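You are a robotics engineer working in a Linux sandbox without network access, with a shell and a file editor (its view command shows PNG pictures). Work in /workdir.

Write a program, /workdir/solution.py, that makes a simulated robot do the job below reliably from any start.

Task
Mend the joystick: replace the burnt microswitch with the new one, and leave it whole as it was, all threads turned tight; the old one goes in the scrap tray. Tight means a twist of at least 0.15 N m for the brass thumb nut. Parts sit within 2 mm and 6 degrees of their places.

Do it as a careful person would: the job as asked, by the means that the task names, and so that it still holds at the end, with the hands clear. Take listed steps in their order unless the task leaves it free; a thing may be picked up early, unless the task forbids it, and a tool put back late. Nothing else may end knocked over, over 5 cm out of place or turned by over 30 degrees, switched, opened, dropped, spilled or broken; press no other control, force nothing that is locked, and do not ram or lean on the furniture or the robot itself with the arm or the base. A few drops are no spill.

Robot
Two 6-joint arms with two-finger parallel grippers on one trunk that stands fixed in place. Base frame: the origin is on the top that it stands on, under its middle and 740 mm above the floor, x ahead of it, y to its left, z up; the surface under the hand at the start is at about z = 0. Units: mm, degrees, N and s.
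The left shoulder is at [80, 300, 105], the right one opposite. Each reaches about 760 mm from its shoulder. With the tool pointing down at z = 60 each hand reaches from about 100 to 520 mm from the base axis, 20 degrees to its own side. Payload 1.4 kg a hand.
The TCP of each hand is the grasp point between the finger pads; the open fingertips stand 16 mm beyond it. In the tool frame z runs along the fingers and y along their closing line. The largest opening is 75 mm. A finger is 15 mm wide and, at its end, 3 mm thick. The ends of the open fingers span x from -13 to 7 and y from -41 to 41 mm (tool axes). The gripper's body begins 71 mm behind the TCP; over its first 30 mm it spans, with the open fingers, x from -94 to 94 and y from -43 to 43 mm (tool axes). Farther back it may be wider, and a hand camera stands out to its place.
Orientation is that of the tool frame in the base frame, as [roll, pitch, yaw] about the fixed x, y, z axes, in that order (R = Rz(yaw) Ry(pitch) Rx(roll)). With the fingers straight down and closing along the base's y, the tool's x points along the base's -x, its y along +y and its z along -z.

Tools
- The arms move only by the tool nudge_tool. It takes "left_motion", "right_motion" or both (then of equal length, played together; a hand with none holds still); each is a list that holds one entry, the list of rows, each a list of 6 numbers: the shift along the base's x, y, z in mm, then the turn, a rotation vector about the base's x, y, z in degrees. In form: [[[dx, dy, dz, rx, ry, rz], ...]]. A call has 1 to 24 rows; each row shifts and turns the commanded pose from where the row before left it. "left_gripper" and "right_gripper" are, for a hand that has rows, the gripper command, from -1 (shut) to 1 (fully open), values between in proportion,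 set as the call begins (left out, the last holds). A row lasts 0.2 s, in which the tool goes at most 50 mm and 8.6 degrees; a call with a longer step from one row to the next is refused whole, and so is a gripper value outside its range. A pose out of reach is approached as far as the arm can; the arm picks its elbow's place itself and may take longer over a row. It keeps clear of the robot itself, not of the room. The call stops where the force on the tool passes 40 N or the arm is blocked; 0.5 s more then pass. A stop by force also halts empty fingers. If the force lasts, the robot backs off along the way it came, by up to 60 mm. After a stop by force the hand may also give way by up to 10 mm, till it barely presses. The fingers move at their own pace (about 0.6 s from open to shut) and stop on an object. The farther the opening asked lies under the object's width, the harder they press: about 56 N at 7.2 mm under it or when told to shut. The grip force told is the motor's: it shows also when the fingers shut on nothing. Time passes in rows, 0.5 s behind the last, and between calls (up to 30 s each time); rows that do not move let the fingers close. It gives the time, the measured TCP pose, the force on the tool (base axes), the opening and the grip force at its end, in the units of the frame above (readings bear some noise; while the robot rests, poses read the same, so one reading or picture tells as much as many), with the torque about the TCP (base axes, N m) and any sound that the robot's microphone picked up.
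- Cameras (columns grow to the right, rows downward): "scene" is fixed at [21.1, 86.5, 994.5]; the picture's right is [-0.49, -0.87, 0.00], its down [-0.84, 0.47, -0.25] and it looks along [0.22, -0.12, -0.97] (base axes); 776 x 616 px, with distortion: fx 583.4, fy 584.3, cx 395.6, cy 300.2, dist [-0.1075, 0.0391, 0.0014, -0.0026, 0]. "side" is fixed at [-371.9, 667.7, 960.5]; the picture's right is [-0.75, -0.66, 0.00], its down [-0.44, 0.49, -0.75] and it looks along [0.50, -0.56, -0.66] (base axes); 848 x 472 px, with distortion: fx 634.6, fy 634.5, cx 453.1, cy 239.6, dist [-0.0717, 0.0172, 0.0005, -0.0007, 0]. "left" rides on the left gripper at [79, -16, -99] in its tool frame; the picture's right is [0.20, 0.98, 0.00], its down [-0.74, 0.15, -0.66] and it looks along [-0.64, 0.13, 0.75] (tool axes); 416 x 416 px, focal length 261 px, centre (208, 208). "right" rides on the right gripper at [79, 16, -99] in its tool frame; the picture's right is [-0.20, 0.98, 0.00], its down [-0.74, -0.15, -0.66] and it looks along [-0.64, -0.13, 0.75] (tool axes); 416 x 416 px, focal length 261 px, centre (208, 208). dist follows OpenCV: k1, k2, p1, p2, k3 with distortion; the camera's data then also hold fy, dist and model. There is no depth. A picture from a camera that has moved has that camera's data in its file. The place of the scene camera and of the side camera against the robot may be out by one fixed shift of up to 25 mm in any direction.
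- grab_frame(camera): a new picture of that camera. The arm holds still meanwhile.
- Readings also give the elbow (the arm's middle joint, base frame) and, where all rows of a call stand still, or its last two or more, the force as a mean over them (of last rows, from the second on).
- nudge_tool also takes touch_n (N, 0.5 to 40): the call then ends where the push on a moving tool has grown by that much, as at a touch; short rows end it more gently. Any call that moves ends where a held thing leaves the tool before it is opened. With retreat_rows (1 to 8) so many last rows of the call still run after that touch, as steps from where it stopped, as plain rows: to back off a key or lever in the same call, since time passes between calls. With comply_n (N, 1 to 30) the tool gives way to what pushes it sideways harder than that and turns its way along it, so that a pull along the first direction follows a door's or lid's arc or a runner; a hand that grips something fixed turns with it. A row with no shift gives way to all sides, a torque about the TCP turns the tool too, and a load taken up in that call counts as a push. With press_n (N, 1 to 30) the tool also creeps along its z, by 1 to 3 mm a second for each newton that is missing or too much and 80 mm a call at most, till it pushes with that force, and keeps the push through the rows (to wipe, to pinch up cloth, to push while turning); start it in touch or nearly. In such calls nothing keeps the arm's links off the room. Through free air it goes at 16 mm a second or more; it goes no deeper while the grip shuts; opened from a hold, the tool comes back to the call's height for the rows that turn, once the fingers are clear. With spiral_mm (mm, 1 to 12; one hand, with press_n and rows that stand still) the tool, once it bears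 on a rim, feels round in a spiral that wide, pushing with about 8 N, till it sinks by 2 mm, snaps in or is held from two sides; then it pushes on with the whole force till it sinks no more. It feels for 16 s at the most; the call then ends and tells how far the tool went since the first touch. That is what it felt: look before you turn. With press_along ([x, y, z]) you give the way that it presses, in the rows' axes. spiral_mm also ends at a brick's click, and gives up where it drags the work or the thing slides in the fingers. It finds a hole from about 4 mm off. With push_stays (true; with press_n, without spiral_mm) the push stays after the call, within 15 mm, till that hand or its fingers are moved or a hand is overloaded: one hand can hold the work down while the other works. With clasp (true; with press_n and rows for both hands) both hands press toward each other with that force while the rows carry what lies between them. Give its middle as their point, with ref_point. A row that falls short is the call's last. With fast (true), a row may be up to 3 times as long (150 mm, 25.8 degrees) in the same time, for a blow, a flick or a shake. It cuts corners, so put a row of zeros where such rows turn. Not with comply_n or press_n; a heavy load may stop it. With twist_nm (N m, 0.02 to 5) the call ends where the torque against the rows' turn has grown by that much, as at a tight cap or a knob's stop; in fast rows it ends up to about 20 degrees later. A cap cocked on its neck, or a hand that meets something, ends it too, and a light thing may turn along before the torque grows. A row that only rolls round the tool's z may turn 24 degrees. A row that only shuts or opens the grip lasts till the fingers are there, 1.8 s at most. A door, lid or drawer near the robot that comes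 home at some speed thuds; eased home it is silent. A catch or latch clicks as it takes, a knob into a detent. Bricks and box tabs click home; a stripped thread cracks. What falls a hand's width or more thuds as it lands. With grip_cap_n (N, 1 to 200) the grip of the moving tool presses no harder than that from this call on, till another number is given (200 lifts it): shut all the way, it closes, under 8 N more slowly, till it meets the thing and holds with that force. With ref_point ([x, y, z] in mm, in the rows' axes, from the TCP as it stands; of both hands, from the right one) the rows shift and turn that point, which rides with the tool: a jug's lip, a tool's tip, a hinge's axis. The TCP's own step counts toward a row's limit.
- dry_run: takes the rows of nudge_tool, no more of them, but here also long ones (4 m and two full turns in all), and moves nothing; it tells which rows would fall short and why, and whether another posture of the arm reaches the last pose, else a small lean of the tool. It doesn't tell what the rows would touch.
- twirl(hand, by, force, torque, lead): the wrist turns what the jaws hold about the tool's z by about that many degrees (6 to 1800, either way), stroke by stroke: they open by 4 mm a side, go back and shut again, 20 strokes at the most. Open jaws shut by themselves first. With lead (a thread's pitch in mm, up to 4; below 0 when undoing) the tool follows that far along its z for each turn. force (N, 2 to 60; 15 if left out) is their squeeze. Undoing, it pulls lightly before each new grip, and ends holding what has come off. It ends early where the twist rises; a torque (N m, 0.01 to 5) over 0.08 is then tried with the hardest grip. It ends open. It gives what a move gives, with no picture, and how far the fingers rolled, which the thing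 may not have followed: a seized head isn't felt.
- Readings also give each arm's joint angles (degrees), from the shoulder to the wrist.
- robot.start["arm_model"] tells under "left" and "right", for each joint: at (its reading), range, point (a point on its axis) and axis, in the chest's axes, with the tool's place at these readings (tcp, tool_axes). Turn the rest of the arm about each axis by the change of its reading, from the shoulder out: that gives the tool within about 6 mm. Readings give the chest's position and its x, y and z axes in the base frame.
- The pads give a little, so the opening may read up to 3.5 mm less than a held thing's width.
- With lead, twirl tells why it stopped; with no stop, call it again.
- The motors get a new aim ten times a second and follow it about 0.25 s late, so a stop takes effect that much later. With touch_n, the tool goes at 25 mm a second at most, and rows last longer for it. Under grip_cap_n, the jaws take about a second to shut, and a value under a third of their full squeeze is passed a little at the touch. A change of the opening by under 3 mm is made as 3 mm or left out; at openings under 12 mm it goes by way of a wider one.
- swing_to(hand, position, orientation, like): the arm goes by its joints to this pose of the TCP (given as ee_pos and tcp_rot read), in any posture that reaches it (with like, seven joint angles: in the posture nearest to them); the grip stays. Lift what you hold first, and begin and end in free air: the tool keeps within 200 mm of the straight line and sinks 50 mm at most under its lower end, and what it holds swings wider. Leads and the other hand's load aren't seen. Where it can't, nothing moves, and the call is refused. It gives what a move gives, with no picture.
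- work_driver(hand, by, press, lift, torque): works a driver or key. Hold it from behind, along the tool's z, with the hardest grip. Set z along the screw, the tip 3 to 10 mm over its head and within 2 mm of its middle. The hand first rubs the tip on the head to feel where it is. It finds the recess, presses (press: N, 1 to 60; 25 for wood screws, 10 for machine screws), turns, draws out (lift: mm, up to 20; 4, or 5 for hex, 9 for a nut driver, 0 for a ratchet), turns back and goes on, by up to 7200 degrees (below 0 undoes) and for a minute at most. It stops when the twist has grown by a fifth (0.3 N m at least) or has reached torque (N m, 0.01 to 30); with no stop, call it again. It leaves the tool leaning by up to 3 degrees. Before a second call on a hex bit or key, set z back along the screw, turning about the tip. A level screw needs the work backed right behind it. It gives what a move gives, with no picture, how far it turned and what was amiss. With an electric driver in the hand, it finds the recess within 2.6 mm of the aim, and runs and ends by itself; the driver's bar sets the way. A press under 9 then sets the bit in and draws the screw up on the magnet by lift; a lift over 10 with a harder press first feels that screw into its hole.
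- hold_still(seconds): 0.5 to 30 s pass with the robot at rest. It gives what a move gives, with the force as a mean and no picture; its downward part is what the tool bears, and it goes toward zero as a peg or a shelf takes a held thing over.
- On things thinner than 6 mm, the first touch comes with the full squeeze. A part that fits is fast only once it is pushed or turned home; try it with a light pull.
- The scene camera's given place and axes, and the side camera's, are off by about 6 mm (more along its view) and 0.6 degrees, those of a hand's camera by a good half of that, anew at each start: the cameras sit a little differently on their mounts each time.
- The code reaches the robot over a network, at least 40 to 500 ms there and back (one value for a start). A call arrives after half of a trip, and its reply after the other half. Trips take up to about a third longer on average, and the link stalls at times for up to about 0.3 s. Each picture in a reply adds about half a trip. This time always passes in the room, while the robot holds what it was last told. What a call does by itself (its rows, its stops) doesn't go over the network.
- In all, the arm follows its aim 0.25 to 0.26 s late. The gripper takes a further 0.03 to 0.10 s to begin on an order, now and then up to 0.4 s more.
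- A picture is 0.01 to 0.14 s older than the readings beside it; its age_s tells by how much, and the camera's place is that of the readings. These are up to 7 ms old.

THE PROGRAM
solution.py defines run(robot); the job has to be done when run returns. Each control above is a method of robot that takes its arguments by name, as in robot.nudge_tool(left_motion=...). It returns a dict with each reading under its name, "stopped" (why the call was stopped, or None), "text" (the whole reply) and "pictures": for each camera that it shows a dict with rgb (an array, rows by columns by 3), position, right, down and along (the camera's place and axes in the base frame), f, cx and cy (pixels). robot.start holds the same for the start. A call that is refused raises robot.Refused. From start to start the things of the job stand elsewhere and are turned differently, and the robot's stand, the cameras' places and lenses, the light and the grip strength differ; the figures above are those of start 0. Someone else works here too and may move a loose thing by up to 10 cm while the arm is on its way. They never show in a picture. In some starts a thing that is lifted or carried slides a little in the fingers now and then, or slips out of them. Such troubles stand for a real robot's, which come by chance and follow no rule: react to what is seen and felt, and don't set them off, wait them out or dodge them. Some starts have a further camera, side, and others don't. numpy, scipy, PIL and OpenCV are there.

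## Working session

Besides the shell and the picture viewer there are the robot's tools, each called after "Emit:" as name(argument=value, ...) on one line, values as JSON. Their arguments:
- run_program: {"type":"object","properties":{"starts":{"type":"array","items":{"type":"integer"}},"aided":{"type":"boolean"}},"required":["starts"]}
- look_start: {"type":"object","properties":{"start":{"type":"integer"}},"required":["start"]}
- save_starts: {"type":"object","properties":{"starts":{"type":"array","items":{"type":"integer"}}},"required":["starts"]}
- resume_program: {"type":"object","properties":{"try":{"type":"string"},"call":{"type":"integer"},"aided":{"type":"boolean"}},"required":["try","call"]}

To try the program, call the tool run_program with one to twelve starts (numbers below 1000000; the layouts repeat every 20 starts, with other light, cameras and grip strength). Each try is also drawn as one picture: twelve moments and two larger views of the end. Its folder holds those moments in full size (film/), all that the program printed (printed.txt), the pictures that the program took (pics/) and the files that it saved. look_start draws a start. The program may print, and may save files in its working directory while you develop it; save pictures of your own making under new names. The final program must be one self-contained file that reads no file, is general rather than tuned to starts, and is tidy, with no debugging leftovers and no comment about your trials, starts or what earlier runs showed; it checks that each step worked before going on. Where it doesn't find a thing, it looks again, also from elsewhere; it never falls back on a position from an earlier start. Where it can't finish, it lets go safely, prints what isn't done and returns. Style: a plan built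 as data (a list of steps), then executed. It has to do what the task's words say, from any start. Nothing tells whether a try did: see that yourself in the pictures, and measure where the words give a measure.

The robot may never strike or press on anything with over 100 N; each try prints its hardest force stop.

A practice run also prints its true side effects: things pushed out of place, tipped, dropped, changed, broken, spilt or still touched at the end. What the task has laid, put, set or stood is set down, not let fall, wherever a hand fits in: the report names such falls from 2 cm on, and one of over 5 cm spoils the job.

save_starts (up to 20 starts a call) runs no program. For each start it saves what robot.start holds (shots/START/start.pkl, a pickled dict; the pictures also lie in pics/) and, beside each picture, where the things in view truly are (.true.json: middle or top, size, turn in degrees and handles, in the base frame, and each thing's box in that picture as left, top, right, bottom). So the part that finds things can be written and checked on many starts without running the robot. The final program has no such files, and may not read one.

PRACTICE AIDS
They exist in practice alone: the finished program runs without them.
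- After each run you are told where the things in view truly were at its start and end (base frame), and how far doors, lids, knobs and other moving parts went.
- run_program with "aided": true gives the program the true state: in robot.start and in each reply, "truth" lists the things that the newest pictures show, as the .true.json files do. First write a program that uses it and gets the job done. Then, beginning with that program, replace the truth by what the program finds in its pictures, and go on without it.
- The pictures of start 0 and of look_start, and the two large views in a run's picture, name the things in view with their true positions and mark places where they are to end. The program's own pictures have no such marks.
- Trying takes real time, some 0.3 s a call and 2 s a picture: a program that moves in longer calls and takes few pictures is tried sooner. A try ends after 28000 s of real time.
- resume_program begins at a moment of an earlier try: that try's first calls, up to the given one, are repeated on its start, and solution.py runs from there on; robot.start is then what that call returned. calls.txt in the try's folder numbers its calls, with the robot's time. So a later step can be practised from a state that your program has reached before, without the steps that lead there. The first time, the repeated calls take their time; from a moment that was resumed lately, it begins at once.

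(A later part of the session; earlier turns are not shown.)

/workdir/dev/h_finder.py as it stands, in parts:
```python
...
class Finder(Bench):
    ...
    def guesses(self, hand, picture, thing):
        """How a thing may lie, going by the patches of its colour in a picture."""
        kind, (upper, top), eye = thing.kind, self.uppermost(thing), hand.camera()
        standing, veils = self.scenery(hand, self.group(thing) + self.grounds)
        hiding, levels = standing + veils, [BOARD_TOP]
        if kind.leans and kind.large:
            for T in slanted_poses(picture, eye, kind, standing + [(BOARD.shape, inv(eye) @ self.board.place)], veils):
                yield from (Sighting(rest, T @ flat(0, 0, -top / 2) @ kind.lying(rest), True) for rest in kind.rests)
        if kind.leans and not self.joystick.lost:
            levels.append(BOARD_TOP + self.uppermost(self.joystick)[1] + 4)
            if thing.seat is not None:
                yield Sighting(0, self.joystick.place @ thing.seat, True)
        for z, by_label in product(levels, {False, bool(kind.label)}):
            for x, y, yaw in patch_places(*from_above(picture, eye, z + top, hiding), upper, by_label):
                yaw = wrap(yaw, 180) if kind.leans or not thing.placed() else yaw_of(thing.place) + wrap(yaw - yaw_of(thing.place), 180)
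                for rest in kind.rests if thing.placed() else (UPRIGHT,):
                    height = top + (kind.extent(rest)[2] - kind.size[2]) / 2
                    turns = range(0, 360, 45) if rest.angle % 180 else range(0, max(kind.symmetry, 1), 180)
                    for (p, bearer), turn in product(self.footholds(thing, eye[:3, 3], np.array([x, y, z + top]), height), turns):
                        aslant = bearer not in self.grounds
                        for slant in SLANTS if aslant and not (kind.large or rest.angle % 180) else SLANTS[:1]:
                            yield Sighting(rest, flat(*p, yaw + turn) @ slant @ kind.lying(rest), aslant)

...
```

```bash
cd /workdir; sed -i 's/yield Sighting(0, self.joystick.place/yield Sighting(UPRIGHT, self.joystick.place/' dev/h_finder.py; cat dev/d_parts.py; cat dev/i_carry.py
```

```text
# ---------------------------------------------------------------- the hand and the joystick's parts

FINGER = ((-60, -70, 5.9, 3.8, 28), (-48, -62.2, 5.9, 3.1, 22.3), (-25, -41.2, 5.9, 1.74, 12.6),
          (-12.1, -28.9, 5.75, 0.69, 7.4), (14.35, -5.9, 5.7, 0.0, 2.75))   # z, x from, x to, y from, y to
TIP = 14.35


def finger_shape(side):
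    rings = []
    for z, x0, x1, inner, outer in FINGER:
        y0, y1 = sorted((side * inner, side * outer))
        rings.append(np.array([(x1, y1, z), (x0, y1, z), (x0, y0, z), (x1, y0, z)]))
    return Shape(4).loft(rings, "black").done()


FINGERS = {side: finger_shape(side) for side in (1, -1)}
PALM = Shape().prism(rectangle(100, 150, at=(-28, 0)), -100, -60, "black").done()
WHOLE_HAND = (Shape().prism(rectangle(195, 150, at=(3, 0)), -260, -60, "any")
              .prism(rectangle(80, 130, at=(-32, 0)), -60, TIP, "any").done())


def fingers_at(width):
    return [(shape, flat(0, side * width / 2)) for side, shape in FINGERS.items()]


def block(*spans):
    """Points on the faces of a box."""
    grid = np.stack(np.meshgrid(*(np.linspace(a, b, int((b - a) / 22) + 2) for a, b in spans)), axis=-1).reshape(-1, 3)
    return grid[np.any((grid == grid.min(axis=0)) | (grid == grid.max(axis=0)), axis=1)]


HAND_BODY = np.vstack([block((-82, 36), (-48, 48), (-130, -70)), block((50, 100), (-38, 38), (-130, -78)),
                       block((-100, -82), (-45, 45), (-80, -58)), block((-95, 5), (-42, 42), (-260, -150))])
WRIST_BALL = 62 * unit(block(*[(-11, 11)] * 3))   # round each of the wrist's joints


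def hand_hull(width):
    return np.vstack([HAND_BODY, *(apply(T, np.vstack([s.mid[::2], *s.corners])) for s, T in fingers_at(width))])


# The robot stops where one of these balls on a hand (x, y, z, radius) would meet a rod of its body (ends, radius).
# They are given for the left hand.
HAND_BALLS = np.array([(1, 60, -57, 22), (6, -62, -55, 18), (-47, 30, -62, 54), (-85, -59, -68, 31), (90, -19, -109, 27),
                       (-75, 2, -127, 50), (-7, 36, -5, 30), (-6, -34, -8, 33), (-44, -20, -72, 64), (45, -9, -101, 20),
                       (109, -28, -62, 0), (-153, 33, -226, 20)], float)
BODY_RODS = np.array([(36, 0, 0, -158, 0, 500, 8), (0, 0, 0, 0, 0, 32, 39), (60, 300, 0, 60, 300, 101, 51),
                      (74, 217, 50, 74, 383, 50, 13), (74, 217, 20, 74, 383, 20, 13)], float)
OTHER_ELBOW, ELBOW_ROOM = np.array([95, -316, 368]), 145   # of the arm that rests; the wrist stays that far from it


def nominal_mount(hand):
    side = 1 if hand == "left" else -1
    axes = np.array([[side * 0.203, 0.979, 0], [-0.738, side * 0.153, -0.657], [-0.644, side * 0.133, 0.754]])
    T = pose((79.15, -16.4 * side, -99.3))
    T[:3, :3] = Rotation.from_matrix(axes.T).as_matrix()
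    return T


# Heights in the joystick, from its underside.
HOUSING_TOP, LINK_SEAT, GATE_SEAT, GUARD_SEAT, NUT_SEAT, STUD_TOP = 77.6, 87.6, 94.6, 103.6, 111.6, 118.5
STUD_Y, PEG_HEIGHT, PITCH = 45.0, 9.0, 1.0
SWITCH_SEATS = [flat(0, 0, HOUSING_TOP, yaw) @ flat(0, 25) for yaw in (0, 90, 180, 270)]
BOARD_TOP, TRAY_FLOOR = 10.0, 4.0


@dataclass(frozen=True)
class Rest:
    """A way to lie on one face or another: tipped by this angle about the thing's own x (axis 0) or y (axis 1)."""
    angle: float = 0
    axis: int = 0


UPRIGHT, OVERTURNED = Rest(), Rest(180)


@dataclass(eq=False)
class Kind:
    """A kind of thing. Its frame lies in the middle of its underside, and it is gripped across its x."""
    shape: Shape
    size: tuple = ()
    colour: str = "any"
    label: tuple = ()            # size of a patch in the middle of its top
    symmetry: float = 180        # the turn after which it looks the same; 0 if it is round
    decks: tuple = ()            # heights at which something may come to lie on it
    rests: tuple = (UPRIGHT,)
    leans: tuple = ()            # of the tool that grips it, the best first
    room: float = 14             # how much wider than it the jaws open
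    tip_gap: float = 2.8         # of the fingertips over what it stands on
    stack_gap: float = 2.8       # likewise in the joystick, where the pads must not take the part under it along
    give: float = 0.3            # by which the tool's axes may be off, in degrees
    across: tuple = ()           # the most and the least that it measures, if it can be gripped across its y too

    @property
    def large(self):
        return min(self.size[:2]) > 40

    def extent(self, rest):
        x, y, z = self.size
        return np.abs(pose(turn=np.eye(3)[rest.axis] * rest.angle)[:3, :3]) @ (x, max((y, *self.across)), z)

    def lying(self, rest, tipped=0):
        """Its pose over the origin at one of its rests; from there it may be tipped up about an edge."""
        axis, extent = np.eye(3)[rest.axis], self.extent(rest)
        T = flat(0, 0, extent[2] / 2) @ pose(turn=axis * rest.angle) @ flat(0, 0, -self.size[2] / 2)
        edge = pose(np.sign(tipped) * np.cross(axis, UP) * extent / 2)
        return edge @ pose(turn=axis * tipped) @ inv(edge) @ T


def joystick_kind():
    s = Shape().prism(rectangle(100, 150), 0, 8, "grey")
    for k in (1, -1):
        s.prism(rectangle(60, 5, at=(0, k * 62.5)), 8, 65, "grey", top=False)
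        for j in (1, -1):
            s.prism(circle(4, (j * 20, k * 62), 8), 66.6, 68, "grey", foot=False)
        s.prism(circle(5.6, (0, k * STUD_Y), 12), HOUSING_TOP, LINK_SEAT, "white", foot=False)
        s.prism(circle(2.9, (0, k * STUD_Y), 8), LINK_SEAT, STUD_TOP - 0.5, "any", foot=False)
    s.prism(rectangle(65, 135), 65, 66.6, "grey", top=False, sides=False)
    s.prism(rectangle(70.4, 106.4, 2, n=2), 66.6, HOUSING_TOP - 1, "white")
    s.prism(circle(11.5), HOUSING_TOP, 86.3, "black").prism(circle(6, n=12), 86.3, 103, "black", foot=False)
    return Kind(s.done((0, 0, 90)), (70, 106, HOUSING_TOP), "white", decks=(8, HOUSING_TOP, STUD_TOP))


def plate_kind(colour, height, stack_gap, windows):
    s = Shape().prism(rectangle(56, 106, 4.5), 5, height, colour)
    for k in (1, -1):
        foot, hole = rectangle(40, 14, at=(0, k * STUD_Y)), circle(3.7, (0, k * STUD_Y), 12)
        s.prism(foot, 0, 5, colour, top=False).mark(foot, 5, colour, -UP).mark(hole, height).mark(hole, 0, facing=-UP)
    for window in windows:
        s.mark(window, height).mark(window, 5, facing=-UP)
    return Kind(s.done((0, 0, height - 1)), (56, 106, height), colour, decks=(height,), rests=(UPRIGHT, OVERTURNED),
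                leans=(10, 18, 26), tip_gap=min(height - 2, 5.5), stack_gap=stack_gap)


def switch_kind(colour, label):
    s = Shape(3).prism(rectangle(28, 16, 1.5, n=1), 0, 10, colour)
    s.prism(rectangle(13.5, 8.4), 10, 10.02, label, foot=False, sides=False)
    for k in (1, -1):
        hole = circle(2, (k * 10.6, k * 4.5), 6)
        s.mark(hole, 10).mark(hole, 0, facing=-UP)
    for x in (-6, 5):
        s.prism(rectangle(0.8, 5, at=(x, 10.5)), 3, 7, "brass")
    s.prism(rectangle(21, 0.7, at=(-0.5, -10.8)), 3, 7, "any").prism(rectangle(4, 2, at=(5, -9)), 3.5, 6.5, "red")
    return Kind(s.done((0, 0, 8)), (28, 16, 10), colour, (13, 8), symmetry=360, decks=(10,),
                rests=(UPRIGHT, Rest(180, 1), Rest(90), Rest(-90), Rest(90, 1), Rest(-90, 1)),
                leans=(14, 22, 6, 30, -8, 38, -20), room=10, across=(24, 16))


def nut_kind():
    s = Shape().prism(circle(12), 3, 12.5, "brass", foot=False).mark(circle(12), 3, "brass", -UP)
    s.prism(circle(9.5), 0, 3, "brass", top=False, foot=False, sides=False).mark(circle(9.5), 0, "brass", -UP)
    s.mark(circle(3, n=8), 0, facing=-UP)
    return Kind(s.done((0, 0, 10)), (24, 24, 12.5), "brass", symmetry=0, rests=(UPRIGHT, OVERTURNED, Rest(90), Rest(-90)),
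                leans=(0,), room=16, tip_gap=4.2, give=9)


def tray_kind():
    s = Shape().prism(rectangle(90, 70, 7), 0, TRAY_FLOOR, "orange", top=False, sides=False)
    for k in (1, -1):
        s.prism(rectangle(80, 3, at=(0, k * 33.5)), 0, 22, "orange", foot=False, sides=False)
        s.prism(rectangle(3, 60, at=(k * 43.5, 0)), 0, 22, "orange", foot=False, sides=False)
    return Kind(s.done((0, 0, 15)), (90, 70, 22), "orange", decks=(TRAY_FLOOR,))


def stand_kind():
    s = Shape().prism(circle(45, n=8), 0, 45, "any")
    for y in (300, -300):
        s.prism(circle(45, (60, y), 8), 0, 130, "any").prism(rectangle(70, 200, at=(60, y)), 0, 14, "any")
    return Kind(s.done())


def beyond_kind():
    """The room round the board, in its frame, that belongs to the leaflet, the wall and other things."""
    s = Shape(200).prism(rectangle(200, 500, at=(275, 0)), 0, 270, "any")
    for y in (490, -490):
        s.prism(rectangle(500, 300, at=(100, y)), 0, 65, "any")
    return Kind(s.prism(rectangle(500, 100, at=(0, -695)), 0, 600, "any").done())


JOYSTICK, TRAY, NUT, STAND, BEYOND = joystick_kind(), tray_kind(), nut_kind(), stand_kind(), beyond_kind()
GUARD = plate_kind("red", 8, 6.7, [rectangle(30, 4, at=(0, k * 10)) for k in range(-2, 3)])
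GATE = plate_kind("yellow", 9, 7, [rectangle(24, 24)])
LINK = plate_kind("green", 7, 5, [circle(13)])
SWITCH, BURNT_SWITCH = switch_kind("black", "white"), switch_kind("brown", "black")
BOARD = Kind(Shape(20).prism(rectangle(260, 600), 0, BOARD_TOP - 0.2, "any", top=False, sides=False)
             .prism(rectangle(260, 600), BOARD_TOP - 0.2, BOARD_TOP, "blue", foot=False, sides=False).done(),
             (260, 600, BOARD_TOP), "blue", decks=(BOARD_TOP,))

# ---------------------------------------------------------------- picking up and setting down

SQUEEZE = 3.5      # by which the jaws are told to shut further than the part lets them


PLAIN, AWKWARD, ROUGH = MANNERS = range(3)


@dataclass
class Grip:
    T: np.ndarray      # the tool's pose in the part's frame
    slack: np.ndarray  # how the part moves, in its own frame, as the jaws bring it straight
    widths: tuple      # what the part may measure between the pads, the most first
    opening: float
    cost: float = 0.0


def straightened(part, start, line):
    """A part's pose once a line through its middle has been brought level, and the like of it over the origin."""
    middle = flat(0, 0, part.kind.size[2] / 2)
    line = start[:3, :3] @ line
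    T = moved(start @ middle, np.r_[0, 0, 0, np.degrees(np.cross(line, unit(line * (1, 1, 0))))])
    return T @ inv(middle), moved(T, part.height() / 2 * UP - T[:3, 3]) @ inv(middle)


def grips(part, start, manner):
    """Ways to hold a part that lies at a pose.

    Awkward ones are for tight spots and for turning it over; rough ones take it level and higher up, however it slants.
    """
    kind = part.kind
    sides = {-90: 0, 90: 60 * (kind.symmetry == 360)} if kind.symmetry else dict.fromkeys(range(0, 360, 30), 0)
    sides.update({0: 500, 180: 500} if kind.across else {})
    leans = (kind.leans, (10, 25, -10, -25, 40, -32), (0, 20, -20))[manner]
    shifts = (0, 40, -40) if manner and kind.large else (0,)
    rooms = (kind.room, 6) if manner else (kind.room,)
    lowest = 0.8 if kind.large else max(2.4, part.height() / 2 - 4)
    tip_gap = lowest if part.rest.angle else min(kind.tip_gap, 3.5) if manner else kind.tip_gap
    if isinstance(part.bearer, Thing) and np.allclose(start, part.true_pose()):
        tip_gap = kind.stack_gap
    for side, cost in sides.items():
        line, ground, slack = flat(0, 0, 0, side)[:3, 1], kind.lying(part.rest), np.eye(4)
        if abs(ground[2, :3] @ line) > 0.1:
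            continue
        if manner == ROUGH:
            straight, ground = straightened(part, start, line)
            slack = inv(start) @ straight
        closing = ground[:3, :3] @ line
        widths = kind.across if kind.across and side % 180 == 0 else kind.size[:1]
        for (rank, lean), shift, room, lift in product(enumerate(leans), shifts, rooms, (0, 2.5, 5) if manner == ROUGH else (0,)):
            T = tool_at((0, 0, 0), np.degrees(np.arctan2(closing[1], closing[0])) - 90, lean)
            tip = ground[:3, 1] * shift + (tip_gap + lift + 5.7 * abs(np.sin(np.radians(lean)))) * UP
            T = moved(T, tip - apply(T, (0, 0, TIP)))
            yield Grip(inv(ground) @ T, slack, widths, widths[0] + room,
                       cost + 40 * rank + abs(shift) + 20 * (kind.room - room) + 30 * lift)


def strain(hand, tools):
    """What speaks against poses of the tool: a long or very short reach, a wrist rolled far round, a sideways slant."""
    x, y = (tools[..., :2, 3] - hand.chain.points[0, :2]).T
    reach, roll, z = np.hypot(x, y), np.abs(wrap(heading(tools) - np.degrees(np.arctan2(y, x)))), tools[..., 2, 3]
    lowest = z + (tools[..., 2, :3] @ HAND_BODY.T).min(axis=-1)
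    return (np.where(z > 80, 1.4, 0.6) * np.maximum(reach - 290, 0) + np.maximum(190 - reach, 0) + 0.1 * roll
            + np.maximum(roll - 95, 0) + 1000 * np.abs(tools[..., 2, 1]) + np.where((lowest < BOARD_TOP + 2) | (reach > 510), np.inf, 0))


class Carrier(Finder):
    """Takes parts from place to place."""

    def __init__(self, robot):
        super().__init__(robot)
        self.shunned = []   # poses of the tools at which something went wrong

    def headroom(self, part, T):
        """How far a part has to go straight up from this pose to be free."""
        x, y, z = (inv(self.joystick.true_pose()) @ T)[:3, 3]
        if max(abs(x), abs(y)) < 60 and z > HOUSING_TOP - 5:
            slant = max(part.kind.size) / 2 * np.sin(np.radians(tilt_of(T)))
            return 5 + slant + (PEG_HEIGHT if part.kind.symmetry == 360 else max(STUD_TOP - z, 0))
        return 20.0

    def effort(self, hand, part, T, grip, room):
        """What speaks against a hand coming down with a grip on a part at this pose, that far from other things."""
        tool, give = T @ grip.T, part.kind.give if T[2, 3] > HOUSING_TOP else 0.3
        cost = strain(hand, tool)
        low = hand.joints_for(tool, give=give, margin=3) if cost < np.inf else None
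        high = None if low is None else hand.joints_for(raised(tool, self.headroom(part, T)), low, give=give + 1)
        if high is None or self.board.shape.distance(apply(inv(self.board.place) @ tool, hand_hull(grip.opening))) < 0.5:
            return np.inf
        low, high = (self.clearance(hand, q, grip.opening, [part, self.board], load=False) for q in (low, high))
        if min(low, high) < room:
            return np.inf
        shunned = sum(norm(gap(U, tool)[:3]) < 50 and norm(gap(U, tool)[3:]) < 7 for U in self.shunned)
        return cost + 8 * max(14 - high, 0) + 70 * shunned

    def way(self, part, goals, hands=None, room=0.8, start=None, manner=PLAIN):
        """The best hand, grip and goal for taking a part to one of some goals (cost, pose); else None."""
        if start is None and isinstance(part.bearer, Hand):
            grip = Grip(inv(part.place), np.eye(4), (), part.bearer.width + part.kind.room)
            holds = [(0, part.bearer, grip)] * (part.bearer in (hands or self.hands))
        else:
            start = part.true_pose() if start is None else start
            holds = [(grip.cost + self.effort(hand, part, start @ grip.slack, grip, 0.8), hand, grip)
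                     for hand in hands or self.hands for grip in grips(part, start, manner)]
        holds, best = [hold for hold in holds if hold[0] < np.inf], (np.inf, None)
        if not (holds and goals):
            return None
        prices, poses = map(np.array, zip(*goals))
        strains = np.array([strain(hand, poses @ grip.T) for _, hand, grip in holds])
        costs = np.array([hold[0] for hold in holds])[:, None] + prices + strains
        sample = np.unique(np.geomspace(1, max(np.isfinite(costs).sum(), 1), 400).round().astype(int)) - 1
        for i, j in zip(*np.unravel_index(np.argsort(costs, axis=None)[sample], costs.shape)):
            if costs[i, j] < best[0]:
                _, hand, grip = holds[i]
                cost = costs[i, j] - strains[i, j] + self.effort(hand, part, poses[j], grip, room)
                best = min(best, (cost, (hand, grip, poses[j])), key=lambda offer: offer[0])
        return best[1]

    def free_places(self, part, near, poses=None):
        """Where on the board a part would lie well apart from all else: (cost, pose), the nearest first and densest.

        The poses, over such a place, are for one that is not to lie as it does now.
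        """
        sx, sy, _ = np.array(self.board.kind.size) / 2
        cells = apply(self.board.place, [(x, y, BOARD_TOP) for x in np.arange(-sx, sx, 12) for y in np.arange(-sy, sy, 15)])
        others = [t for t in self.things if t.placed() and t.bearer is None and t not in (part, self.board, self.beyond)]
        spread = np.linspace(-0.5, 0.5, 7)
        footprint = np.array([(x, y, 0.5) for x in spread for y in spread]) * part.kind.size
        places, used = [], []
        for p in cells[np.argsort(norm(cells[:, :2] - near[:2], axis=1))]:
            if used and norm(used - p, axis=1).min() < 0.4 * len(used):
                continue
            free = [T for T in (flat(*p, yaw_of(self.board.place) + yaw) for yaw in range(0, 180, 45))
                    if self.on_board(apply(T, footprint)).min() > 10 and all(
                        t.shape.distance(apply(inv(t.true_pose()) @ T, footprint)) > (29 if t.kind.leans and not t.kind.large else 14)
                        for t in others)]
            used += [p] * bool(free)
            places += [(norm(p[:2] - near[:2]), T @ flat(0, 0, 0, turn) @ U)
                       for T, turn, U in product(free, (0, 180), poses or [part.kind.lying(part.rest)])]
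        return places

    def open_spot(self, part):
        """A point on the board near a part, that both hands reach well."""
        return np.array([self.board.place[0, 3] - 60, np.clip(part.true_pose()[1, 3], -60, 60)])

    def fetch(self, part, goals, hands=None, room=0.8, plain=False):
        """Get a part into a hand that can take it to one of the goals, if need be by way of the board."""
        def best(ends, hands, room, manners, start=None):
            return next(filter(None, (self.way(part, ends, hands, room, start, manner) for manner in manners)), None)

        manners = (PLAIN,) if plain else (PLAIN, AWKWARD)
        for _ in range(3):
            self.locate(part)
            ends = goals()
            way = best(ends, hands, room, manners)
            if way:
                self.pick(part, *way[:2])
                return way[2]
            halts = self.free_places(part, self.open_spot(part))[:100:5]
            relay = best(halts, None, 8, MANNERS) and best(
                [halt for halt in halts if best(ends, hands, room, manners, halt[1])], None, 8, MANNERS)
            if not relay:
                part.lost = part.bearer is None
                break
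            self.pick(part, *relay[:2])
            self.set_down(part, relay[2])
        raise Trouble(f"no hand can take the {part.name} to its place")

    def locate(self, part):
        self.find(part.base())

    def pick(self, part, hand, grip):
        if part.bearer is hand:
            return
        base = part.base()
        self.shunned.append(part.true_pose() @ grip.slack @ grip.T)
        self.travel(hand, raised(self.shunned[-1], part.height() + 12), grip.opening)
        self.watch(hand, base)
        self.reach_round(hand, base, lambda: part.true_pose() @ grip.slack @ grip.T, part.height())
        self.shunned.pop()
        self.clasp(hand, part, grip)
        hand.line(raised(hand.true_pose(), self.headroom(part, part.true_pose())), 3.5, free=False)
        if not self.watch_held(hand, hand.look()):
            print(f"The {part.name} does not show clearly in the hand.")

    def reach_round(self, hand, thing, goal, height):
        """Bring the open fingers down round something of that height, to a goal that goes by a thing's place."""
        hand.come_down(raised(goal(), height + 1))
        for look in (True, True, False, False, False):
            hand.come_down(goal())
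            if look:
                self.sight(hand, thing, hand.look())
            miss = gap(goal(), hand.true_pose())
            if norm(miss[:2]) < 1.2 and abs(miss[2]) < 0.8:
                return

    def clasp(self, hand, part, grip):
        """Shut the jaws on a part; they bring it into their middle."""
        for width in grip.widths:
            hand.jaws(width - SQUEEZE)
            if hand.squeeze >= 4:
                break
        if hand.squeeze < 4 or hand.width > grip.widths[0] + 2:
            hand.jaws(grip.opening)
            hand.line(raised(hand.true_pose(), part.height() + 10), 6, free=False)
            part.lose()
            raise Trouble(f"the fingers missed the {part.name}")
        self.belief.loosen(part.base().span, part.base().telling(2 * CREEP))
        part.hand_to(hand, part.true_pose() @ grip.slack)
        part.mistaken.clear()
        part.place[1, 3] -= apply(part.place, part.shape.heart)[1]

    def sink(self, hand, T, short):
        """Go gently down toward a pose. Tells whether the hand got to within that much of it."""
        hand.line(T, 2.5, free=False, steady=True)
        return hand.true_pose()[2, 3] - T[2, 3] < short

    def release(self, hand, bearer, T, doubt=np.zeros(6)):
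        """Let go of the held part, which now lies at this pose, and draw the hand up."""
        part, tool = hand.held, hand.true_pose()
        hand.line(raised(tool, 0.3), free=False)
        part.hand_to(bearer, T, doubt)
        hand.jaws(hand.width + part.kind.room + 1)
        hand.line(raised(tool, part.height() + 12), 5, free=False)

    def lower(self, hand, T):
        """Bring the held part down on to a level top, to about this pose. Gives the pose that it gets to."""
        part = hand.held
        self.watch_held(hand, hand.look())
        hand.line(raised(T @ inv(part.place), 4), 6)
        for depth in range(2, 14, 3):
            if not self.sink(hand, raised(T @ inv(part.place), -depth), 1.5):
                break
        return moved(T, gap(part.true_pose(), T) * (1, 1, 0, 0, 0, 1))

    def set_down(self, part, T):
        hand = part.bearer
        self.travel(hand, raised(T @ inv(part.place), 18))
        self.release(hand, None, self.lower(hand, T), (1.5, 1.5, 0.1, 0.1, 0.1, 1.5))
        self.watch(hand, part)

    # --- parts that have fallen over

    def set_right(self, part):
        """Turn a part back on to its underside, a face at a time."""
        for _ in range(5):
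            self.locate(part)
            angle, axis = part.rest.angle, part.rest.axis
            if not angle:
                return
            if part.kind.large:
                self.turn_over(part, [(UPRIGHT, 76), (UPRIGHT, -76)])
            elif angle == 180:
                self.turn_over(part, [(Rest(90, axis), 13), (Rest(-90, axis), -13)])
            else:
                self.turn_over(part, [(Rest(0, axis), np.sign(angle) * tipped) for tipped in (15, 40)])
        raise Trouble(f"the {part.name} does not stay upright")

    def turn_over(self, part, ends):
        """Take a part with the tool leaning one way, and put it down with the tool leaning the other way.

        The ends are the rests that it may go to, each with the angle by which the part is still tipped as it touches down.
        """
        poses = [part.kind.lying(*end) for end in ends]
        goal = self.fetch(part, lambda: self.free_places(part, self.open_spot(part), poses), room=8)
        hand, k = part.bearer, np.argmax([U[2, :3] @ goal[2, :3] for U in poses])
        self.travel(hand, raised(goal @ inv(part.place), 18))
        ground = self.lower(hand, goal) @ inv(poses[k])
        if part.kind.large:
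            self.fold_down(hand, ground, *ends[k])
        part.rest = ends[k][0] if ends[k][0].angle else UPRIGHT
        self.release(hand, None, ground @ part.kind.lying(part.rest))
        part.lost = True

    def fold_down(self, hand, ground, rest, tipped):
        """Lay a plate down that stands on its far end, and let its near end swivel between the fingertips."""
        part, start = hand.held, hand.true_pose()
        tip = apply(inv(part.place), (0, 0, TIP - 2))
        upright = np.cross(start[:3, 2], -UP)
        poses = []
        for share in eased(20):
            T = pose(turn=unit(upright) * share * (180 - tilt_of(start) - 30)) @ start
            point = apply(ground @ part.kind.lying(rest, tipped * (1 - 0.88 * share)), tip) - 3 * UP
            poses.append(moved(T, point - apply(T, (0, 0, TIP - 2))))
        hand.follow(hand.joints_along(poses), free=False)
```

```bash
cd /workdir; cat dev/j_mend.py dev/k_plan.py; cat tools/e6.py
```

```text
# ---------------------------------------------------------------- the work on the joystick

NUT_GRIP = TIP + NUT.tip_gap             # of the TCP over a nut's underside
THREAD = STUD_TOP - 0.5 - NUT_SEAT       # how far a nut goes from free to tight
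TIGHT = 0.15                             # N m
WALK = 5.0                               # how far the pads may roll along a nut that no longer turns
FEELING = ((0, 0), (0, 0), (0, 1.3), (0, -1.3), (1.3, 0), (-1.3, 0))   # shifts, in the tool's axes, of one try after another


class Mender(Carrier):
    def __init__(self, robot):
        super().__init__(robot)
        self.add("new switch", SWITCH)
        for name, kind, z in (("link board", LINK, LINK_SEAT), ("gate plate", GATE, GATE_SEAT), ("dust guard", GUARD, GUARD_SEAT)):
            self.add(name, kind, flat(0, 0, z), self.joystick)
        for name, side in (("left nut", 1), ("right nut", -1)):
            self.add(name, NUT, flat(0, side * STUD_Y, NUT_SEAT), self.joystick)

    def named(self, name):
        return next(thing for thing in self.things if thing.name == name)

    def seat_of(self, part):
        return self.joystick.true_pose() @ part.seat

    # --- looking over the work

    def survey(self):
        """Look round with both hands, and then closely at the joystick, the tray and the new switch."""
        for hand in self.hands:
            hand.find_mount(hand.look())
            self.go(hand, self.station(hand, STATIONS[0]), None, 35)
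        pictures = [hand.look() for hand in self.hands]
        for hand, picture in zip(self.hands, pictures):
            hand.find_mount(picture)
        self.map_board(pictures)
        wanted = (self.joystick, self.tray, self.named("new switch"))
        sightings = [max((s for hand, picture in zip(self.hands, pictures) for s in self.spot(hand, picture, thing)),
                         key=lambda s: s.agrees, default=None) for thing in wanted]
        for thing, sighting in zip(wanted, sightings):
            thing.place = sighting and sighting.T
        for thing, sighting in zip(wanted, sightings):
            if not (sighting and self.close_look(thing, sighting)):
                self.find(thing)

    def review(self):
        """See from both sides that the nuts are down on the guard."""
        for nut in map(self.named, ("left nut", "right nut")):
            self.locate(nut)
            hand, top = self.nut_hand(nut)[0], nut.heart()[:3, 3]
            if nut.bearer is self.joystick and self.over(hand, top, hand.bearing(top), 50):
                self.gauge(hand, nut)
            if nut.bearer is not self.joystick or nut.place[2, 3] > NUT_SEAT + 2.5:
                self.tighten(nut)
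                raise Trouble(f"the {nut.name} was not down on the guard")

    def recover(self):
        """After a trouble, open fingers that carry nothing, and draw a hand up from whatever it is close to."""
        for hand in self.hands:
            self.shunned.append(hand.true_pose())
            if hand.held is None and hand.squeeze >= 2.5:
                hand.jaws(hand.width + 14)
            if self.clearance(hand, hand.q, hand.width) < 5:
                hand.line(raised(hand.true_pose(), 15), 5, free=False)

    def let_go(self):
        for hand in self.hands:
            if hand.held:
                self.park(hand.held)

    def withdraw(self):
        for hand in self.hands:
            self.rest(hand)

    # --- plates and switches

    def park(self, part):
        """Take a part out and lay it on the board."""
        self.find(self.joystick)
        self.locate(part)
        if part.bearer or part.footing(part.place)[2, 3] > BOARD_TOP + 1.5 or tilt_of(part.footing(part.place)) > 3:
            self.set_down(part, self.fetch(part, lambda: self.free_places(part, self.joystick.place[:2, 3]), room=8))

    def identify(self, new):
        """Tell the burnt switch from the sound ones by its colour; its seat is the new switch's."""
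        self.find(self.joystick)
        hand = min(self.hands, key=lambda hand: hand.distance(self.joystick.place[:3, 3]))
        votes = np.zeros(len(SWITCH_SEATS))
        for turn in (0, 50, -50):
            middle = self.joystick.heart()[:3, 3]
            if not self.over(hand, middle, hand.bearing(middle) + turn, 55):
                continue
            picture = self.watch(hand, self.joystick)
            for k, seat in enumerate(SWITCH_SEATS):
                T, others = inv(hand.camera()) @ self.joystick.place @ seat, sum(self.scenery(hand), [])
                burnt, sound = (paint_share(paint(picture, [(kind.shape, T)], others)) for kind in (BURNT_SWITCH, SWITCH))
                votes[k] += burnt - sound
            if votes.max() > 0.15 and np.sort(votes)[-2] < 0:
                for k, seat in enumerate(SWITCH_SEATS):
                    name, kind = ("burnt switch", BURNT_SWITCH) if k == votes.argmax() else ("sound switch", SWITCH)
                    self.add(name, kind, seat, self.joystick)
                new.seat = SWITCH_SEATS[votes.argmax()]
                return
        raise Trouble("no switch looks burnt")

    def scrap(self, part):
        """Take a part out and lay it in the scrap tray."""
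        self.find(self.joystick)
        self.find(self.tray)
        self.locate(part)
        if part.bearer is None and np.all(np.abs(apply(inv(self.tray.place), part.heart()[:3, 3])) < (40, 30, 19)):
            return
        goal = self.fetch(part, lambda: [(0, self.tray.place @ flat(0, 0, TRAY_FLOOR, yaw) @ part.kind.lying(part.rest))
                                         for yaw in range(0, 360, 15)])
        hand, goal = part.bearer, inv(self.tray.place) @ goal
        self.travel(hand, raised(self.tray.place @ goal @ inv(part.place), 40))
        self.watch(hand, self.tray)
        hand.line(raised(self.tray.place @ goal @ inv(part.place), 26), 8)
        self.release(hand, None, self.lower(hand, self.tray.place @ goal), (1.5, 1.5, 0.3, 0.1, 0.1, 2))
        hand.line(raised(hand.true_pose(), 14), 8)
        self.watch(hand, part)

    def aim(self, hand):
        self.watch_held(hand, self.watch(hand, self.joystick))

    def mount(self, part):
        """Lower a part over its studs or pegs, on to its seat."""
        self.find(self.joystick)
        turns = (0, 180)[:1 + (part.kind.symmetry == 180)]
        self.set_right(part)
        if part.bearer is self.joystick:
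            return
        goal = self.fetch(part, lambda: [(turn, self.seat_of(part) @ flat(0, 0, 0, turn)) for turn in turns], plain=True)
        part.seat = inv(self.joystick.place) @ goal
        hand, entry = part.bearer, self.headroom(part, goal) - 5

        def tool(height, shift=(0, 0), turn=0):
            T = raised(self.seat_of(part), height) @ flat(0, 0, 0, turn) @ inv(part.place)
            return moved(T, flat(0, 0, 0, heading(T))[:3, :2] @ shift)

        self.travel(hand, tool(entry + 12))
        self.aim(hand)
        for shift in FEELING:
            self.line_up(hand, part, lambda: tool(entry + 3, shift))
            if self.sink(hand, tool(entry - 5.5, shift), 3.5) and self.work_down(hand, tool, entry):
                self.release(hand, self.joystick, self.seat_of(part))
                if self.seated(hand, part):
                    return
                part.lose()
                raise Trouble(f"the {part.name} does not sit in its place")
            self.belief.loosen(self.joystick.span, 3 * CREEP)
            hand.line(tool(entry + 9), 4, free=False)
            self.aim(hand)
        raise Trouble(f"the {part.name} does not go down on to its seat")

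    def work_down(self, hand, tool, entry):
        """Take the held part down its studs or pegs. Where it binds, ease it up and bring it down again with a shake."""
        def height():
            return hand.true_pose()[2, 3] - tool(0)[2, 3]

        for k in range(9):
            went = self.sink(hand, tool(max(height() - 11, -3)), 4)
            if height() < 1.3:
                return True
            if height() > entry - 1.5:
                return False
            if not went:
                top, angles = min(height() + 2.5, entry - 2), 2.4 * k + 1.25 * np.arange(18)
                poses = [tool(top - 0.45 * row, 1.3 * np.array([np.cos(a), np.sin(a)]), 0.7 * np.sin(0.6 * a))
                         for row, a in enumerate(angles)]
                hand.follow(hand.joints_along([tool(top), *poses]), free=False)
        return False

    def line_up(self, hand, part, goal):
        """Come down to a goal again and again, till the held part's holes are in line."""
        for _ in range(5):
            hand.come_down(goal())
            self.aim(hand)
            miss = gap(goal(), hand.true_pose())
            if norm(miss[:2]) + 0.006 * max(part.kind.size) * abs(miss[5]) < 0.75:
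                return

    def seated(self, hand, part):
        self.belief.loosen(self.joystick.span, 3 * CREEP)
        found = self.match(hand, self.watch(hand, self.joystick), [part], (1.5, 1.5, 1.5, 2, 2, 3))
        return found.good and norm(found.step[:3]) < 1.9 and norm(found.step[3:]) < 4.5

    def locate(self, part):
        """Make sure of a part's place. One that was lost may be on its seat; a nut upright over its stud, on the thread."""
        lost = part.lost
        super().locate(part)
        if not lost or part.seat is None:
            return
        place, seat = part.place, self.seat_of(part)
        shift, turn = gap(place, seat)[:3], wrap(yaw_of(place) - yaw_of(seat), part.kind.symmetry or 1)
        if tilt_of(place) > 12 or abs(turn) > 12:
            return
        if part.kind is NUT and norm(shift[:2]) < 15 and shift[2] > -10:
            part.hand_to(self.joystick, raised(seat, THREAD - 1))
        elif norm(shift) < 6:
            part.hand_to(self.joystick, seat)
            if not self.seated(min(self.hands, key=lambda hand: norm(gap(hand.true_pose(), seat)[:3])), part):
                part.hand_to(None, place, (2, 2, 2, 3, 3, 3))

    # --- thumb nuts

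    def nut_hand(self, nut):
        """The hand that stands most upright over a nut's stud, and the two headings between which it can roll there."""
        point = raised(self.seat_of(nut), THREAD + NUT_GRIP)[:3, 3]
        for give in (0.3, 1.5, 3, 4.5, 6, NUT.give - 1, 13):
            for hand in sorted(self.hands, key=lambda hand: hand.distance(point)):
                yaws = [yaw for yaw in hand.bearing(point) + np.arange(-124, 125, 4)
                        if hand.joints_for(tool_at(point, yaw), give=give, margin=3.5) is not None]
                if len(yaws) > 45 and np.diff(yaws).max() < 5:
                    return hand, yaws[0] + give, yaws[-1] - give
        raise Trouble(f"no hand reaches the {nut.name}")

    def on_nut(self, nut, yaw, height=0.0):
        """The tool's pose round a nut on its stud."""
        return tool_at(raised(self.joystick.true_pose() @ nut.place, NUT_GRIP + height)[:3, 3], yaw)

    def gauge(self, hand, nut):
        """See that a nut is on its stud, and how high."""
        found = self.match(hand, self.watch(hand, self.joystick), [nut], (0.8, 0.8, 3, 0.7, 0.7, 0))
        if not found.good:
            nut.lose()
            raise Trouble(f"the {nut.name} is not on its stud")
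        if abs(found.step[2]) > 1.5:
            nut.place[2, 3] = np.clip(nut.place[2, 3] + found.step[2], NUT_SEAT, NUT_SEAT + THREAD)

    def straddle(self, hand, nut, yaw):
        """Bring the open fingers down on both sides of a nut."""
        self.travel(hand, self.on_nut(nut, yaw, 18), NUT.size[0] + NUT.room)
        self.gauge(hand, nut)
        self.reach_round(hand, self.joystick, lambda: self.on_nut(nut, yaw), NUT.size[2] - 2)

    def leave(self, hand):
        """Open the fingers round a nut and draw them up."""
        hand.jaws(NUT.size[0] + NUT.room)
        hand.line(raised(hand.true_pose(), 18), 6, free=False)

    def stroke(self, hand, nut, start, end, squeeze=None, press=0.0):
        """Roll round a nut's axis. With a squeeze the nut comes along its thread. Tells whether the hand got round."""
        rise = (end - start) / 360 * PITCH if squeeze else 0.0
        poses = [self.on_nut(nut, start + (end - start) * s, rise * s - press) for s in eased(int(abs(end - start) / 20) + 1)]
        opening = NUT.size[0] + (-squeeze if squeeze else NUT.room)
        if not hand.follow(hand.joints_along(poses), free=not squeeze, wait=1, opening=opening, fast=True):
            if rise < 0 and nut.place[2, 3] < NUT_SEAT + 2:
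                return False
            raise Trouble(f"the hand was stopped in turning the {nut.name}")
        if norm(gap(hand.true_pose(), poses[-1])[:2]) > (10 if squeeze else 6.5):
            raise Trouble(f"the hand has strayed from the {nut.name}")
        if squeeze:
            self.check_hold(hand, nut)
            nut.place[2, 3] = np.clip(nut.place[2, 3] + rise, NUT_SEAT, NUT_SEAT + THREAD)
        return True

    def check_hold(self, hand, nut):
        if hand.squeeze < 4 or abs(hand.width - NUT.size[0]) > 3.6:
            raise Trouble(f"the fingers have no hold on the {nut.name}")

    def comes_off(self, hand, nut, yaw):
        """Pull lightly on the gripped nut, a little further each time, till it shows whether the thread holds."""
        level = self.on_nut(nut, yaw)[2, 3]
        for height, least in ((4, 1.0), (7.5, 3.0), (11, 6.0)):
            hand.line(self.on_nut(nut, yaw, height), 2.5, free=False)
            self.check_hold(hand, nut)
            if hand.true_pose()[2, 3] - level < least and (height > 4 or hand.force[2] < -2.8):
                hand.line(self.on_nut(nut, yaw), free=False)
                return False
        return True

    def unscrew(self, nut):
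        """Turn a nut off its stud and lay it on the board."""
        self.find(self.joystick)
        self.locate(nut)
        if nut.bearer is self.joystick:
            hand, low, high = self.nut_hand(nut)
            self.straddle(hand, nut, low)
            for count in range(20):
                self.stroke(hand, nut, low, high, 7 if count == 0 else 3)
                if nut.place[2, 3] > NUT_SEAT + THREAD - 1.2 and self.comes_off(hand, nut, high):
                    break
                self.stroke(hand, nut, high, low)
                if count % 3 == 0:
                    self.watch(hand, self.joystick)
            else:
                raise Trouble(f"the {nut.name} does not come off")
            nut.hand_to(hand, flat(*raised(hand.true_pose(), -NUT_GRIP)[:3, 3], heading(hand.true_pose()) - 90))
        self.park(nut)

    def start_nut(self, nut, hand, low, high):
        """Set a nut on its stud and turn it till the thread holds it against a pull."""
        self.set_right(nut)
        self.fetch(nut, lambda: [(0, self.seat_of(nut) @ flat(0, 0, THREAD, yaw)) for yaw in range(0, 360, 30)], [hand], plain=True)

        def tool(height):
            T = tool_at((0, 0, 0), high)
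            return moved(T, raised(self.seat_of(nut), THREAD + height)[:3, 3] - apply(T, nut.place[:3, 3]))

        for _ in range(4):
            self.travel(hand, tool(10))
            self.aim(hand)
            for _ in range(2):
                hand.come_down(tool(4))
            hand.line(tool(-4), 2, free=False, steady=True)
            grip = nut.place
            nut.hand_to(self.joystick, raised(self.seat_of(nut), THREAD))
            self.stroke(hand, nut, high, low, 3, press=3)
            if not self.comes_off(hand, nut, low):
                return
            nut.hand_to(hand, hand.true_pose() @ grip)
        raise Trouble(f"the thread does not take the {nut.name}")

    def screw_on(self, nut):
        """Run a nut down its stud."""
        self.find(self.joystick)
        self.locate(nut)
        hand, low, high = self.nut_hand(nut)
        if nut.bearer is self.joystick:
            self.straddle(hand, nut, low)
        else:
            self.start_nut(nut, hand, low, high)
        for count in range(int((nut.place[2, 3] - NUT_SEAT) / PITCH * 360 / (high - low)) + 1):
            self.stroke(hand, nut, low, high)
            if count % 3 == 0:
                self.watch(hand, self.joystick)
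            if not self.stroke(hand, nut, high, low, 3, press=3 * (nut.place[2, 3] > NUT_SEAT + THREAD - 1.3)):
                break
        self.leave(hand)

    def tighten(self, nut):
        """Turn a nut with the hardest grip till, for a good way, it has borne more than the twist that is asked."""
        self.find(self.joystick)
        if nut.bearer is not self.joystick or nut.place[2, 3] > NUT_SEAT + 2:
            self.screw_on(nut)
        hand, low, high = self.nut_hand(nut)
        start, borne = min((low + high) / 2 + 60, high), 0
        for _ in range(8):
            self.straddle(hand, nut, start)
            hand.jaws(0)
            self.check_hold(hand, nut)
            twists = [0.0]
            for yaw in np.arange(start - 12, low, -12):
                hand.follow(hand.joints_along([self.on_nut(nut, yaw + back) for back in (8, 3, 0)]), free=False)
                twists.append(hand.twist)
                borne += hand.twist > 1.35 * TIGHT
                if borne >= 5 and max(twists[-2:]) > 1.7 * TIGHT:
                    return self.leave(hand)
                if hand.width < NUT.size[0] - 2.5 or abs((inv(hand.true_pose()) @ self.on_nut(nut, yaw))[0, 3]) > WALK:
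                    break
            self.leave(hand)
        raise Trouble(f"the {nut.name} does not get tight")
# ---------------------------------------------------------------- the plan

PLAN = [
    ("survey", None, "look over the bench"),
    ("unscrew", "left nut", "take off the left thumb nut"),
    ("unscrew", "right nut", "take off the right thumb nut"),
    ("park", "dust guard", "lift off the dust guard"),
    ("park", "gate plate", "lift off the gate plate"),
    ("park", "link board", "lift off the link board"),
    ("identify", "new switch", "tell which switch is burnt"),
    ("scrap", "burnt switch", "lay the burnt switch in the scrap tray"),
    ("mount", "new switch", "put in the new switch"),
    ("mount", "link board", "put back the link board"),
    ("mount", "gate plate", "put back the gate plate"),
    ("mount", "dust guard", "put back the dust guard"),
    ("screw_on", "right nut", "screw on the right thumb nut"),
    ("screw_on", "left nut", "screw on the left thumb nut"),
    ("tighten", "left nut", "tighten the left thumb nut"),
    ("tighten", "right nut", "tighten the right thumb nut"),
    ("review", None, "look over the result"),
    ("withdraw", None, "take the hands clear"),
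]
TRIES, SEARCHES = 6, 2   # for each step


def attempt(mender, skill, name, troubles):
    """Do a step, again if need be. Tells whether it is done."""
    searches = 0
    for _ in range(TRIES):
        try:
            getattr(mender, skill)(*([mender.named(name)] if name else []))
            return True
        except troubles as trouble:
            print(f"Trouble: {trouble}.")
            searches += isinstance(trouble, Missing)
        try:
            mender.recover()
        except troubles as trouble:
            print(f"Trouble: {trouble}.")
        if searches == SEARCHES:
            break
    return False


def run(robot):
    mender, troubles = Mender(robot), (Trouble, robot.Refused)
    for k, (skill, name, _) in enumerate(PLAN):
        if not attempt(mender, skill, name, troubles):
            for skill in ("let_go", "withdraw"):
                attempt(mender, skill, None, troubles)
            print("Not done:", "; ".join(words for _, _, words in PLAN[k:]))
            return
    print("The joystick is mended.")
# resumed recoveries
exec(open('/workdir/tools/xp.py').read())
MINUTES=8; resumed=1
def _run(L):
    n=start_number(); L.first=L.start={**pickle.load(open(f'/workdir/shots/{n%20}/start.pkl','rb')),**L.r.start}
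    b=Mender(L); place_from_truth(b,n); N=b.named; tr=(Trouble,L.Refused)
    def put(name,x,y,yaw,z=10): N(name).hand_to(None,flat(x,y,z,yaw),(2,2,.1,.1,.1,2))
    for k,seat in enumerate(SWITCH_SEATS):
        if k!=1: b.add('sound switch',SWITCH,seat,b.joystick)
    N('new switch').seat=SWITCH_SEATS[1]
    if n==2007:
        N('new switch').hand_to(b.joystick,b.seat_of(N('new switch'))); put('left nut',219,110,0); put('right nut',250,-80,0); part=N('right nut'); step='screw_on'
    if n==2006:
        put('left nut',251,216,0); put('right nut',311,202,0); put('link board',381,231,45); put('gate plate',261,289,90); put('dust guard',386,36,-3); put('new switch',200,90,0); part=N('new switch'); step='mount'
    part.lost=True
    for h in b.hands:
        h.jaws(75); h.find_mount(h.look())
    h=b.inspect(b.joystick,b.joystick.place,0); b.watch(h,b.joystick)
    print('RESULT',attempt(b,step,part.name,tr))
```

```bash
cd /workdir; export OMP_NUM_THREADS=1; grep -n "rest\b" dev/*.py | grep -v "^dev/[dh]_" | head -30; (timeout 200 python3 tools/fnd.py 022_start200 nut 2>&1 | tail -8) & (timeout 200 python3 tools/plan.py 0 2>&1 | tail -8); wait
```

```text
dev/f_hand.py:262:        """A picture taken with the arm at rest."""
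dev/g_bench.py:17:        self.seat, self.rest = place.copy() if bearer else None, UPRIGHT
dev/g_bench.py:46:        self.hand_to(None, flat(*self.true_pose()[:2, 3], BOARD_TOP) @ self.kind.lying(self.rest))
dev/g_bench.py:50:        return self.kind.extent(self.rest)[2]
dev/g_bench.py:54:        return T @ inv(self.kind.lying(self.rest))
dev/g_bench.py:58:        axes = np.abs(self.kind.lying(self.rest)[:3, :3]) if self.rest.angle else np.eye(3)
dev/g_bench.py:90:        rest = [t for t in self.things if t not in left_out and t.placed() and not t.base().lost]
dev/g_bench.py:91:        standing = [(t.shape, to_camera @ t.true_pose()) for t in rest if t.bearer is not hand]
dev/g_bench.py:92:        carried = [(t.shape, to_camera @ t.true_pose()) for t in rest if t.bearer is hand]
dev/g_bench.py:224:        """Take a hand to a pose, after the other one has gone to its rest."""
dev/g_bench.py:225:        self.rest(self.other(hand))
dev/g_bench.py:228:    def rest(self, hand):
dev/i_carry.py:38:    tip_gap = lowest if part.rest.angle else min(kind.tip_gap, 3.5) if manner else kind.tip_gap
dev/i_carry.py:42:        line, ground, slack = flat(0, 0, 0, side)[:3, 1], kind.lying(part.rest), np.eye(4)
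dev/i_carry.py:120:        """Where on the board a part would lie well apart from all else: (cost, pose), the nearest first and densest.
dev/i_carry.py:139:                       for T, turn, U in product(free, (0, 180), poses or [part.kind.lying(part.rest)])]
dev/i_carry.py:248:            angle, axis = part.rest.angle, part.rest.axis
dev/i_carry.py:271:        part.rest = ends[k][0] if ends[k][0].angle else UPRIGHT
dev/i_carry.py:272:        self.release(hand, None, ground @ part.kind.lying(part.rest))
dev/i_carry.py:275:    def fold_down(self, hand, ground, rest, tipped):
dev/i_carry.py:283:            point = apply(ground @ part.kind.lying(rest, tipped * (1 - 0.88 * share)), tip) - 3 * UP
dev/j_mend.py:72:            self.rest(hand)
dev/j_mend.py:112:        goal = self.fetch(part, lambda: [(0, self.tray.place @ flat(0, 0, TRAY_FLOOR, yaw) @ part.kind.lying(part.rest))
dev/x_base.py:23:    def go(s,h,T,g=None,joint=True,step=30,rest=0,**kw):
dev/x_base.py:27:        d=diff(T,s.cmd[h]); n=int(min(24-rest,max(np.ceil(np.linalg.norm(d[:3])/step),np.ceil(np.linalg.norm(d[3:])/7),1)))
dev/x_base.py:30:        rows+=[[0]*6]*rest
115 ocate/find right nut 1.7s [([278, 110, 17], 11, 0), ([250, -125, 17], 71, 0)] | 0.81[253, -125, 10] r0 y0 n7 s9.00 c0.51 0.53[244, -133, 22] r-90 y-47 n11 s9.00 c0.54
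117 close_look right nut 0.6s [([278, 110, 17], 11, 0), ([250, -125, 17], 71, 0)] | 0.69[254, -125, 10] r0 y0 n10 s9.00 c0.50
444 ocate/find right nut 1.9s [([278, 110, 17], 11, 0), ([249, -126, 17], 71, 0)] | 0.80[247, -130, 10] r0 y0 n7 s9.00 c0.52
446 close_look right nut 2.0s [([278, 110, 17], 11, 0), ([249, -126, 17], 71, 0)] | 0.66[249, -127, 10] r0 y0 n9 s9.00 c0.50
451 ocate/find right nut 1.2s [([278, 110, 17], 11, 0), ([323, -152, 17], 91, 0)] | 0.80[321, -155, 10] r0 y0 n6 s9.00 c0.57 0.49[309, -157, 22] r-90 y-88 n10 s9.00 c0.58
453 close_look right nut 0.7s [([278, 110, 17], 11, 0), ([323, -152, 17], 91, 0)] | 0.75[321, -156, 10] r0 y0 n12 s9.00 c0.45
0 [248.0, -10.0] ok cpu 16 t 592.8 l.r.r.r.l.rllrrrl
```

Emit:
resume_program(try="023_start2006", call=210, aided=true)

```text
start 2006: the program ran to its end; ended at 548 s after 66 calls; force stops 0; side effects: none; picture: runs/029_start2006/film.png
truly, at the start (base frame, mm): microswitch middle [137.0, 99.0, 5.0], turned -165.0 degrees; link board middle [248.0, 90.0, 101.0], turned -90.0 degrees; gate plate middle [248.0, 90.0, 109.0], turned -90.0 degrees; dust guard middle [248.0, 90.0, 118.0], turned -90.0 degrees; brass thumb nut middle [248.0, 135.0, 128.0], turned -90.0 degrees; brass thumb nut middle [248.0, 45.0, 128.0], turned -90.0 degrees; burnt microswitch middle [222.0, 90.0, 93.0], turned 90.0 degrees; scrap tray top [240.0, -125.0, 14.0], turned -90.0 degrees; joystick kit board middle [320.0, 90.0, 5.0], turned -90.0 degrees; scrap tray middle [240.0, -125.0, 21.0], turned -90.0 degrees; arcade joystick middle [248.0, 90.0, 70.0], turned -90.0 degrees; duster middle [299.0, 535.0, 23.0], its own corners [[287.0, 623.0, 25.0], [280.0, 537.0, 5.0], [260.0, 479.0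, 10.0], [378.0, 536.0, 6.0]], 19% lying open; rag tub middle [290.0, 535.0, 20.0], turned -90.0 degrees; hinges case middle [657.0, -415.0, 32.0], turned -95.0 degrees; fuses case middle [667.0, 442.0, 32.0], turned -92.0 degrees; joystick leaflet middle [586.0, 22.0, 133.0], turned -96.0 degrees
truly, at the end (base frame, mm): microswitch middle [222.0, 90.0, 93.0], turned 90.0 degrees; microswitch middle [248.0, 64.0, 93.0], turned -180.0 degrees; microswitch middle [274.0, 90.0, 93.0], turned -90.0 degrees; microswitch middle [248.0, 116.0, 93.0], turned 0.0 degrees; link board middle [381.0, 231.0, 13.0], turned -45.0 degrees; gate plate middle [261.0, 289.0, 15.0], turned 0.0 degrees; dust guard middle [386.0, 36.0, 14.0], turned -93.0 degrees; brass thumb nut middle [251.0, 216.0, 17.0], turned -147.0 degrees; brass thumb nut middle [311.0, 202.0, 17.0], turned -8.0 degrees; burnt microswitch middle [240.0, -125.0, 19.0], turned 75.0 degrees; scrap tray top [240.0, -125.0, 14.0], turned -90.0 degrees; arcade joystick middle [248.0, 90.0, 70.0], turned -90.0 degrees; joystick kit board middle [320.0, 90.0, 5.0], turned -90.0 degrees; scrap tray middle [240.0, -125.0, 21.0], turned -90.0 degrees; hinges case middle [657.0, -415.0, 32.0], turned -95.0 degrees; joystick leaflet middle [586.0, 22.0, 133.0], turned -96.0 degrees
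```

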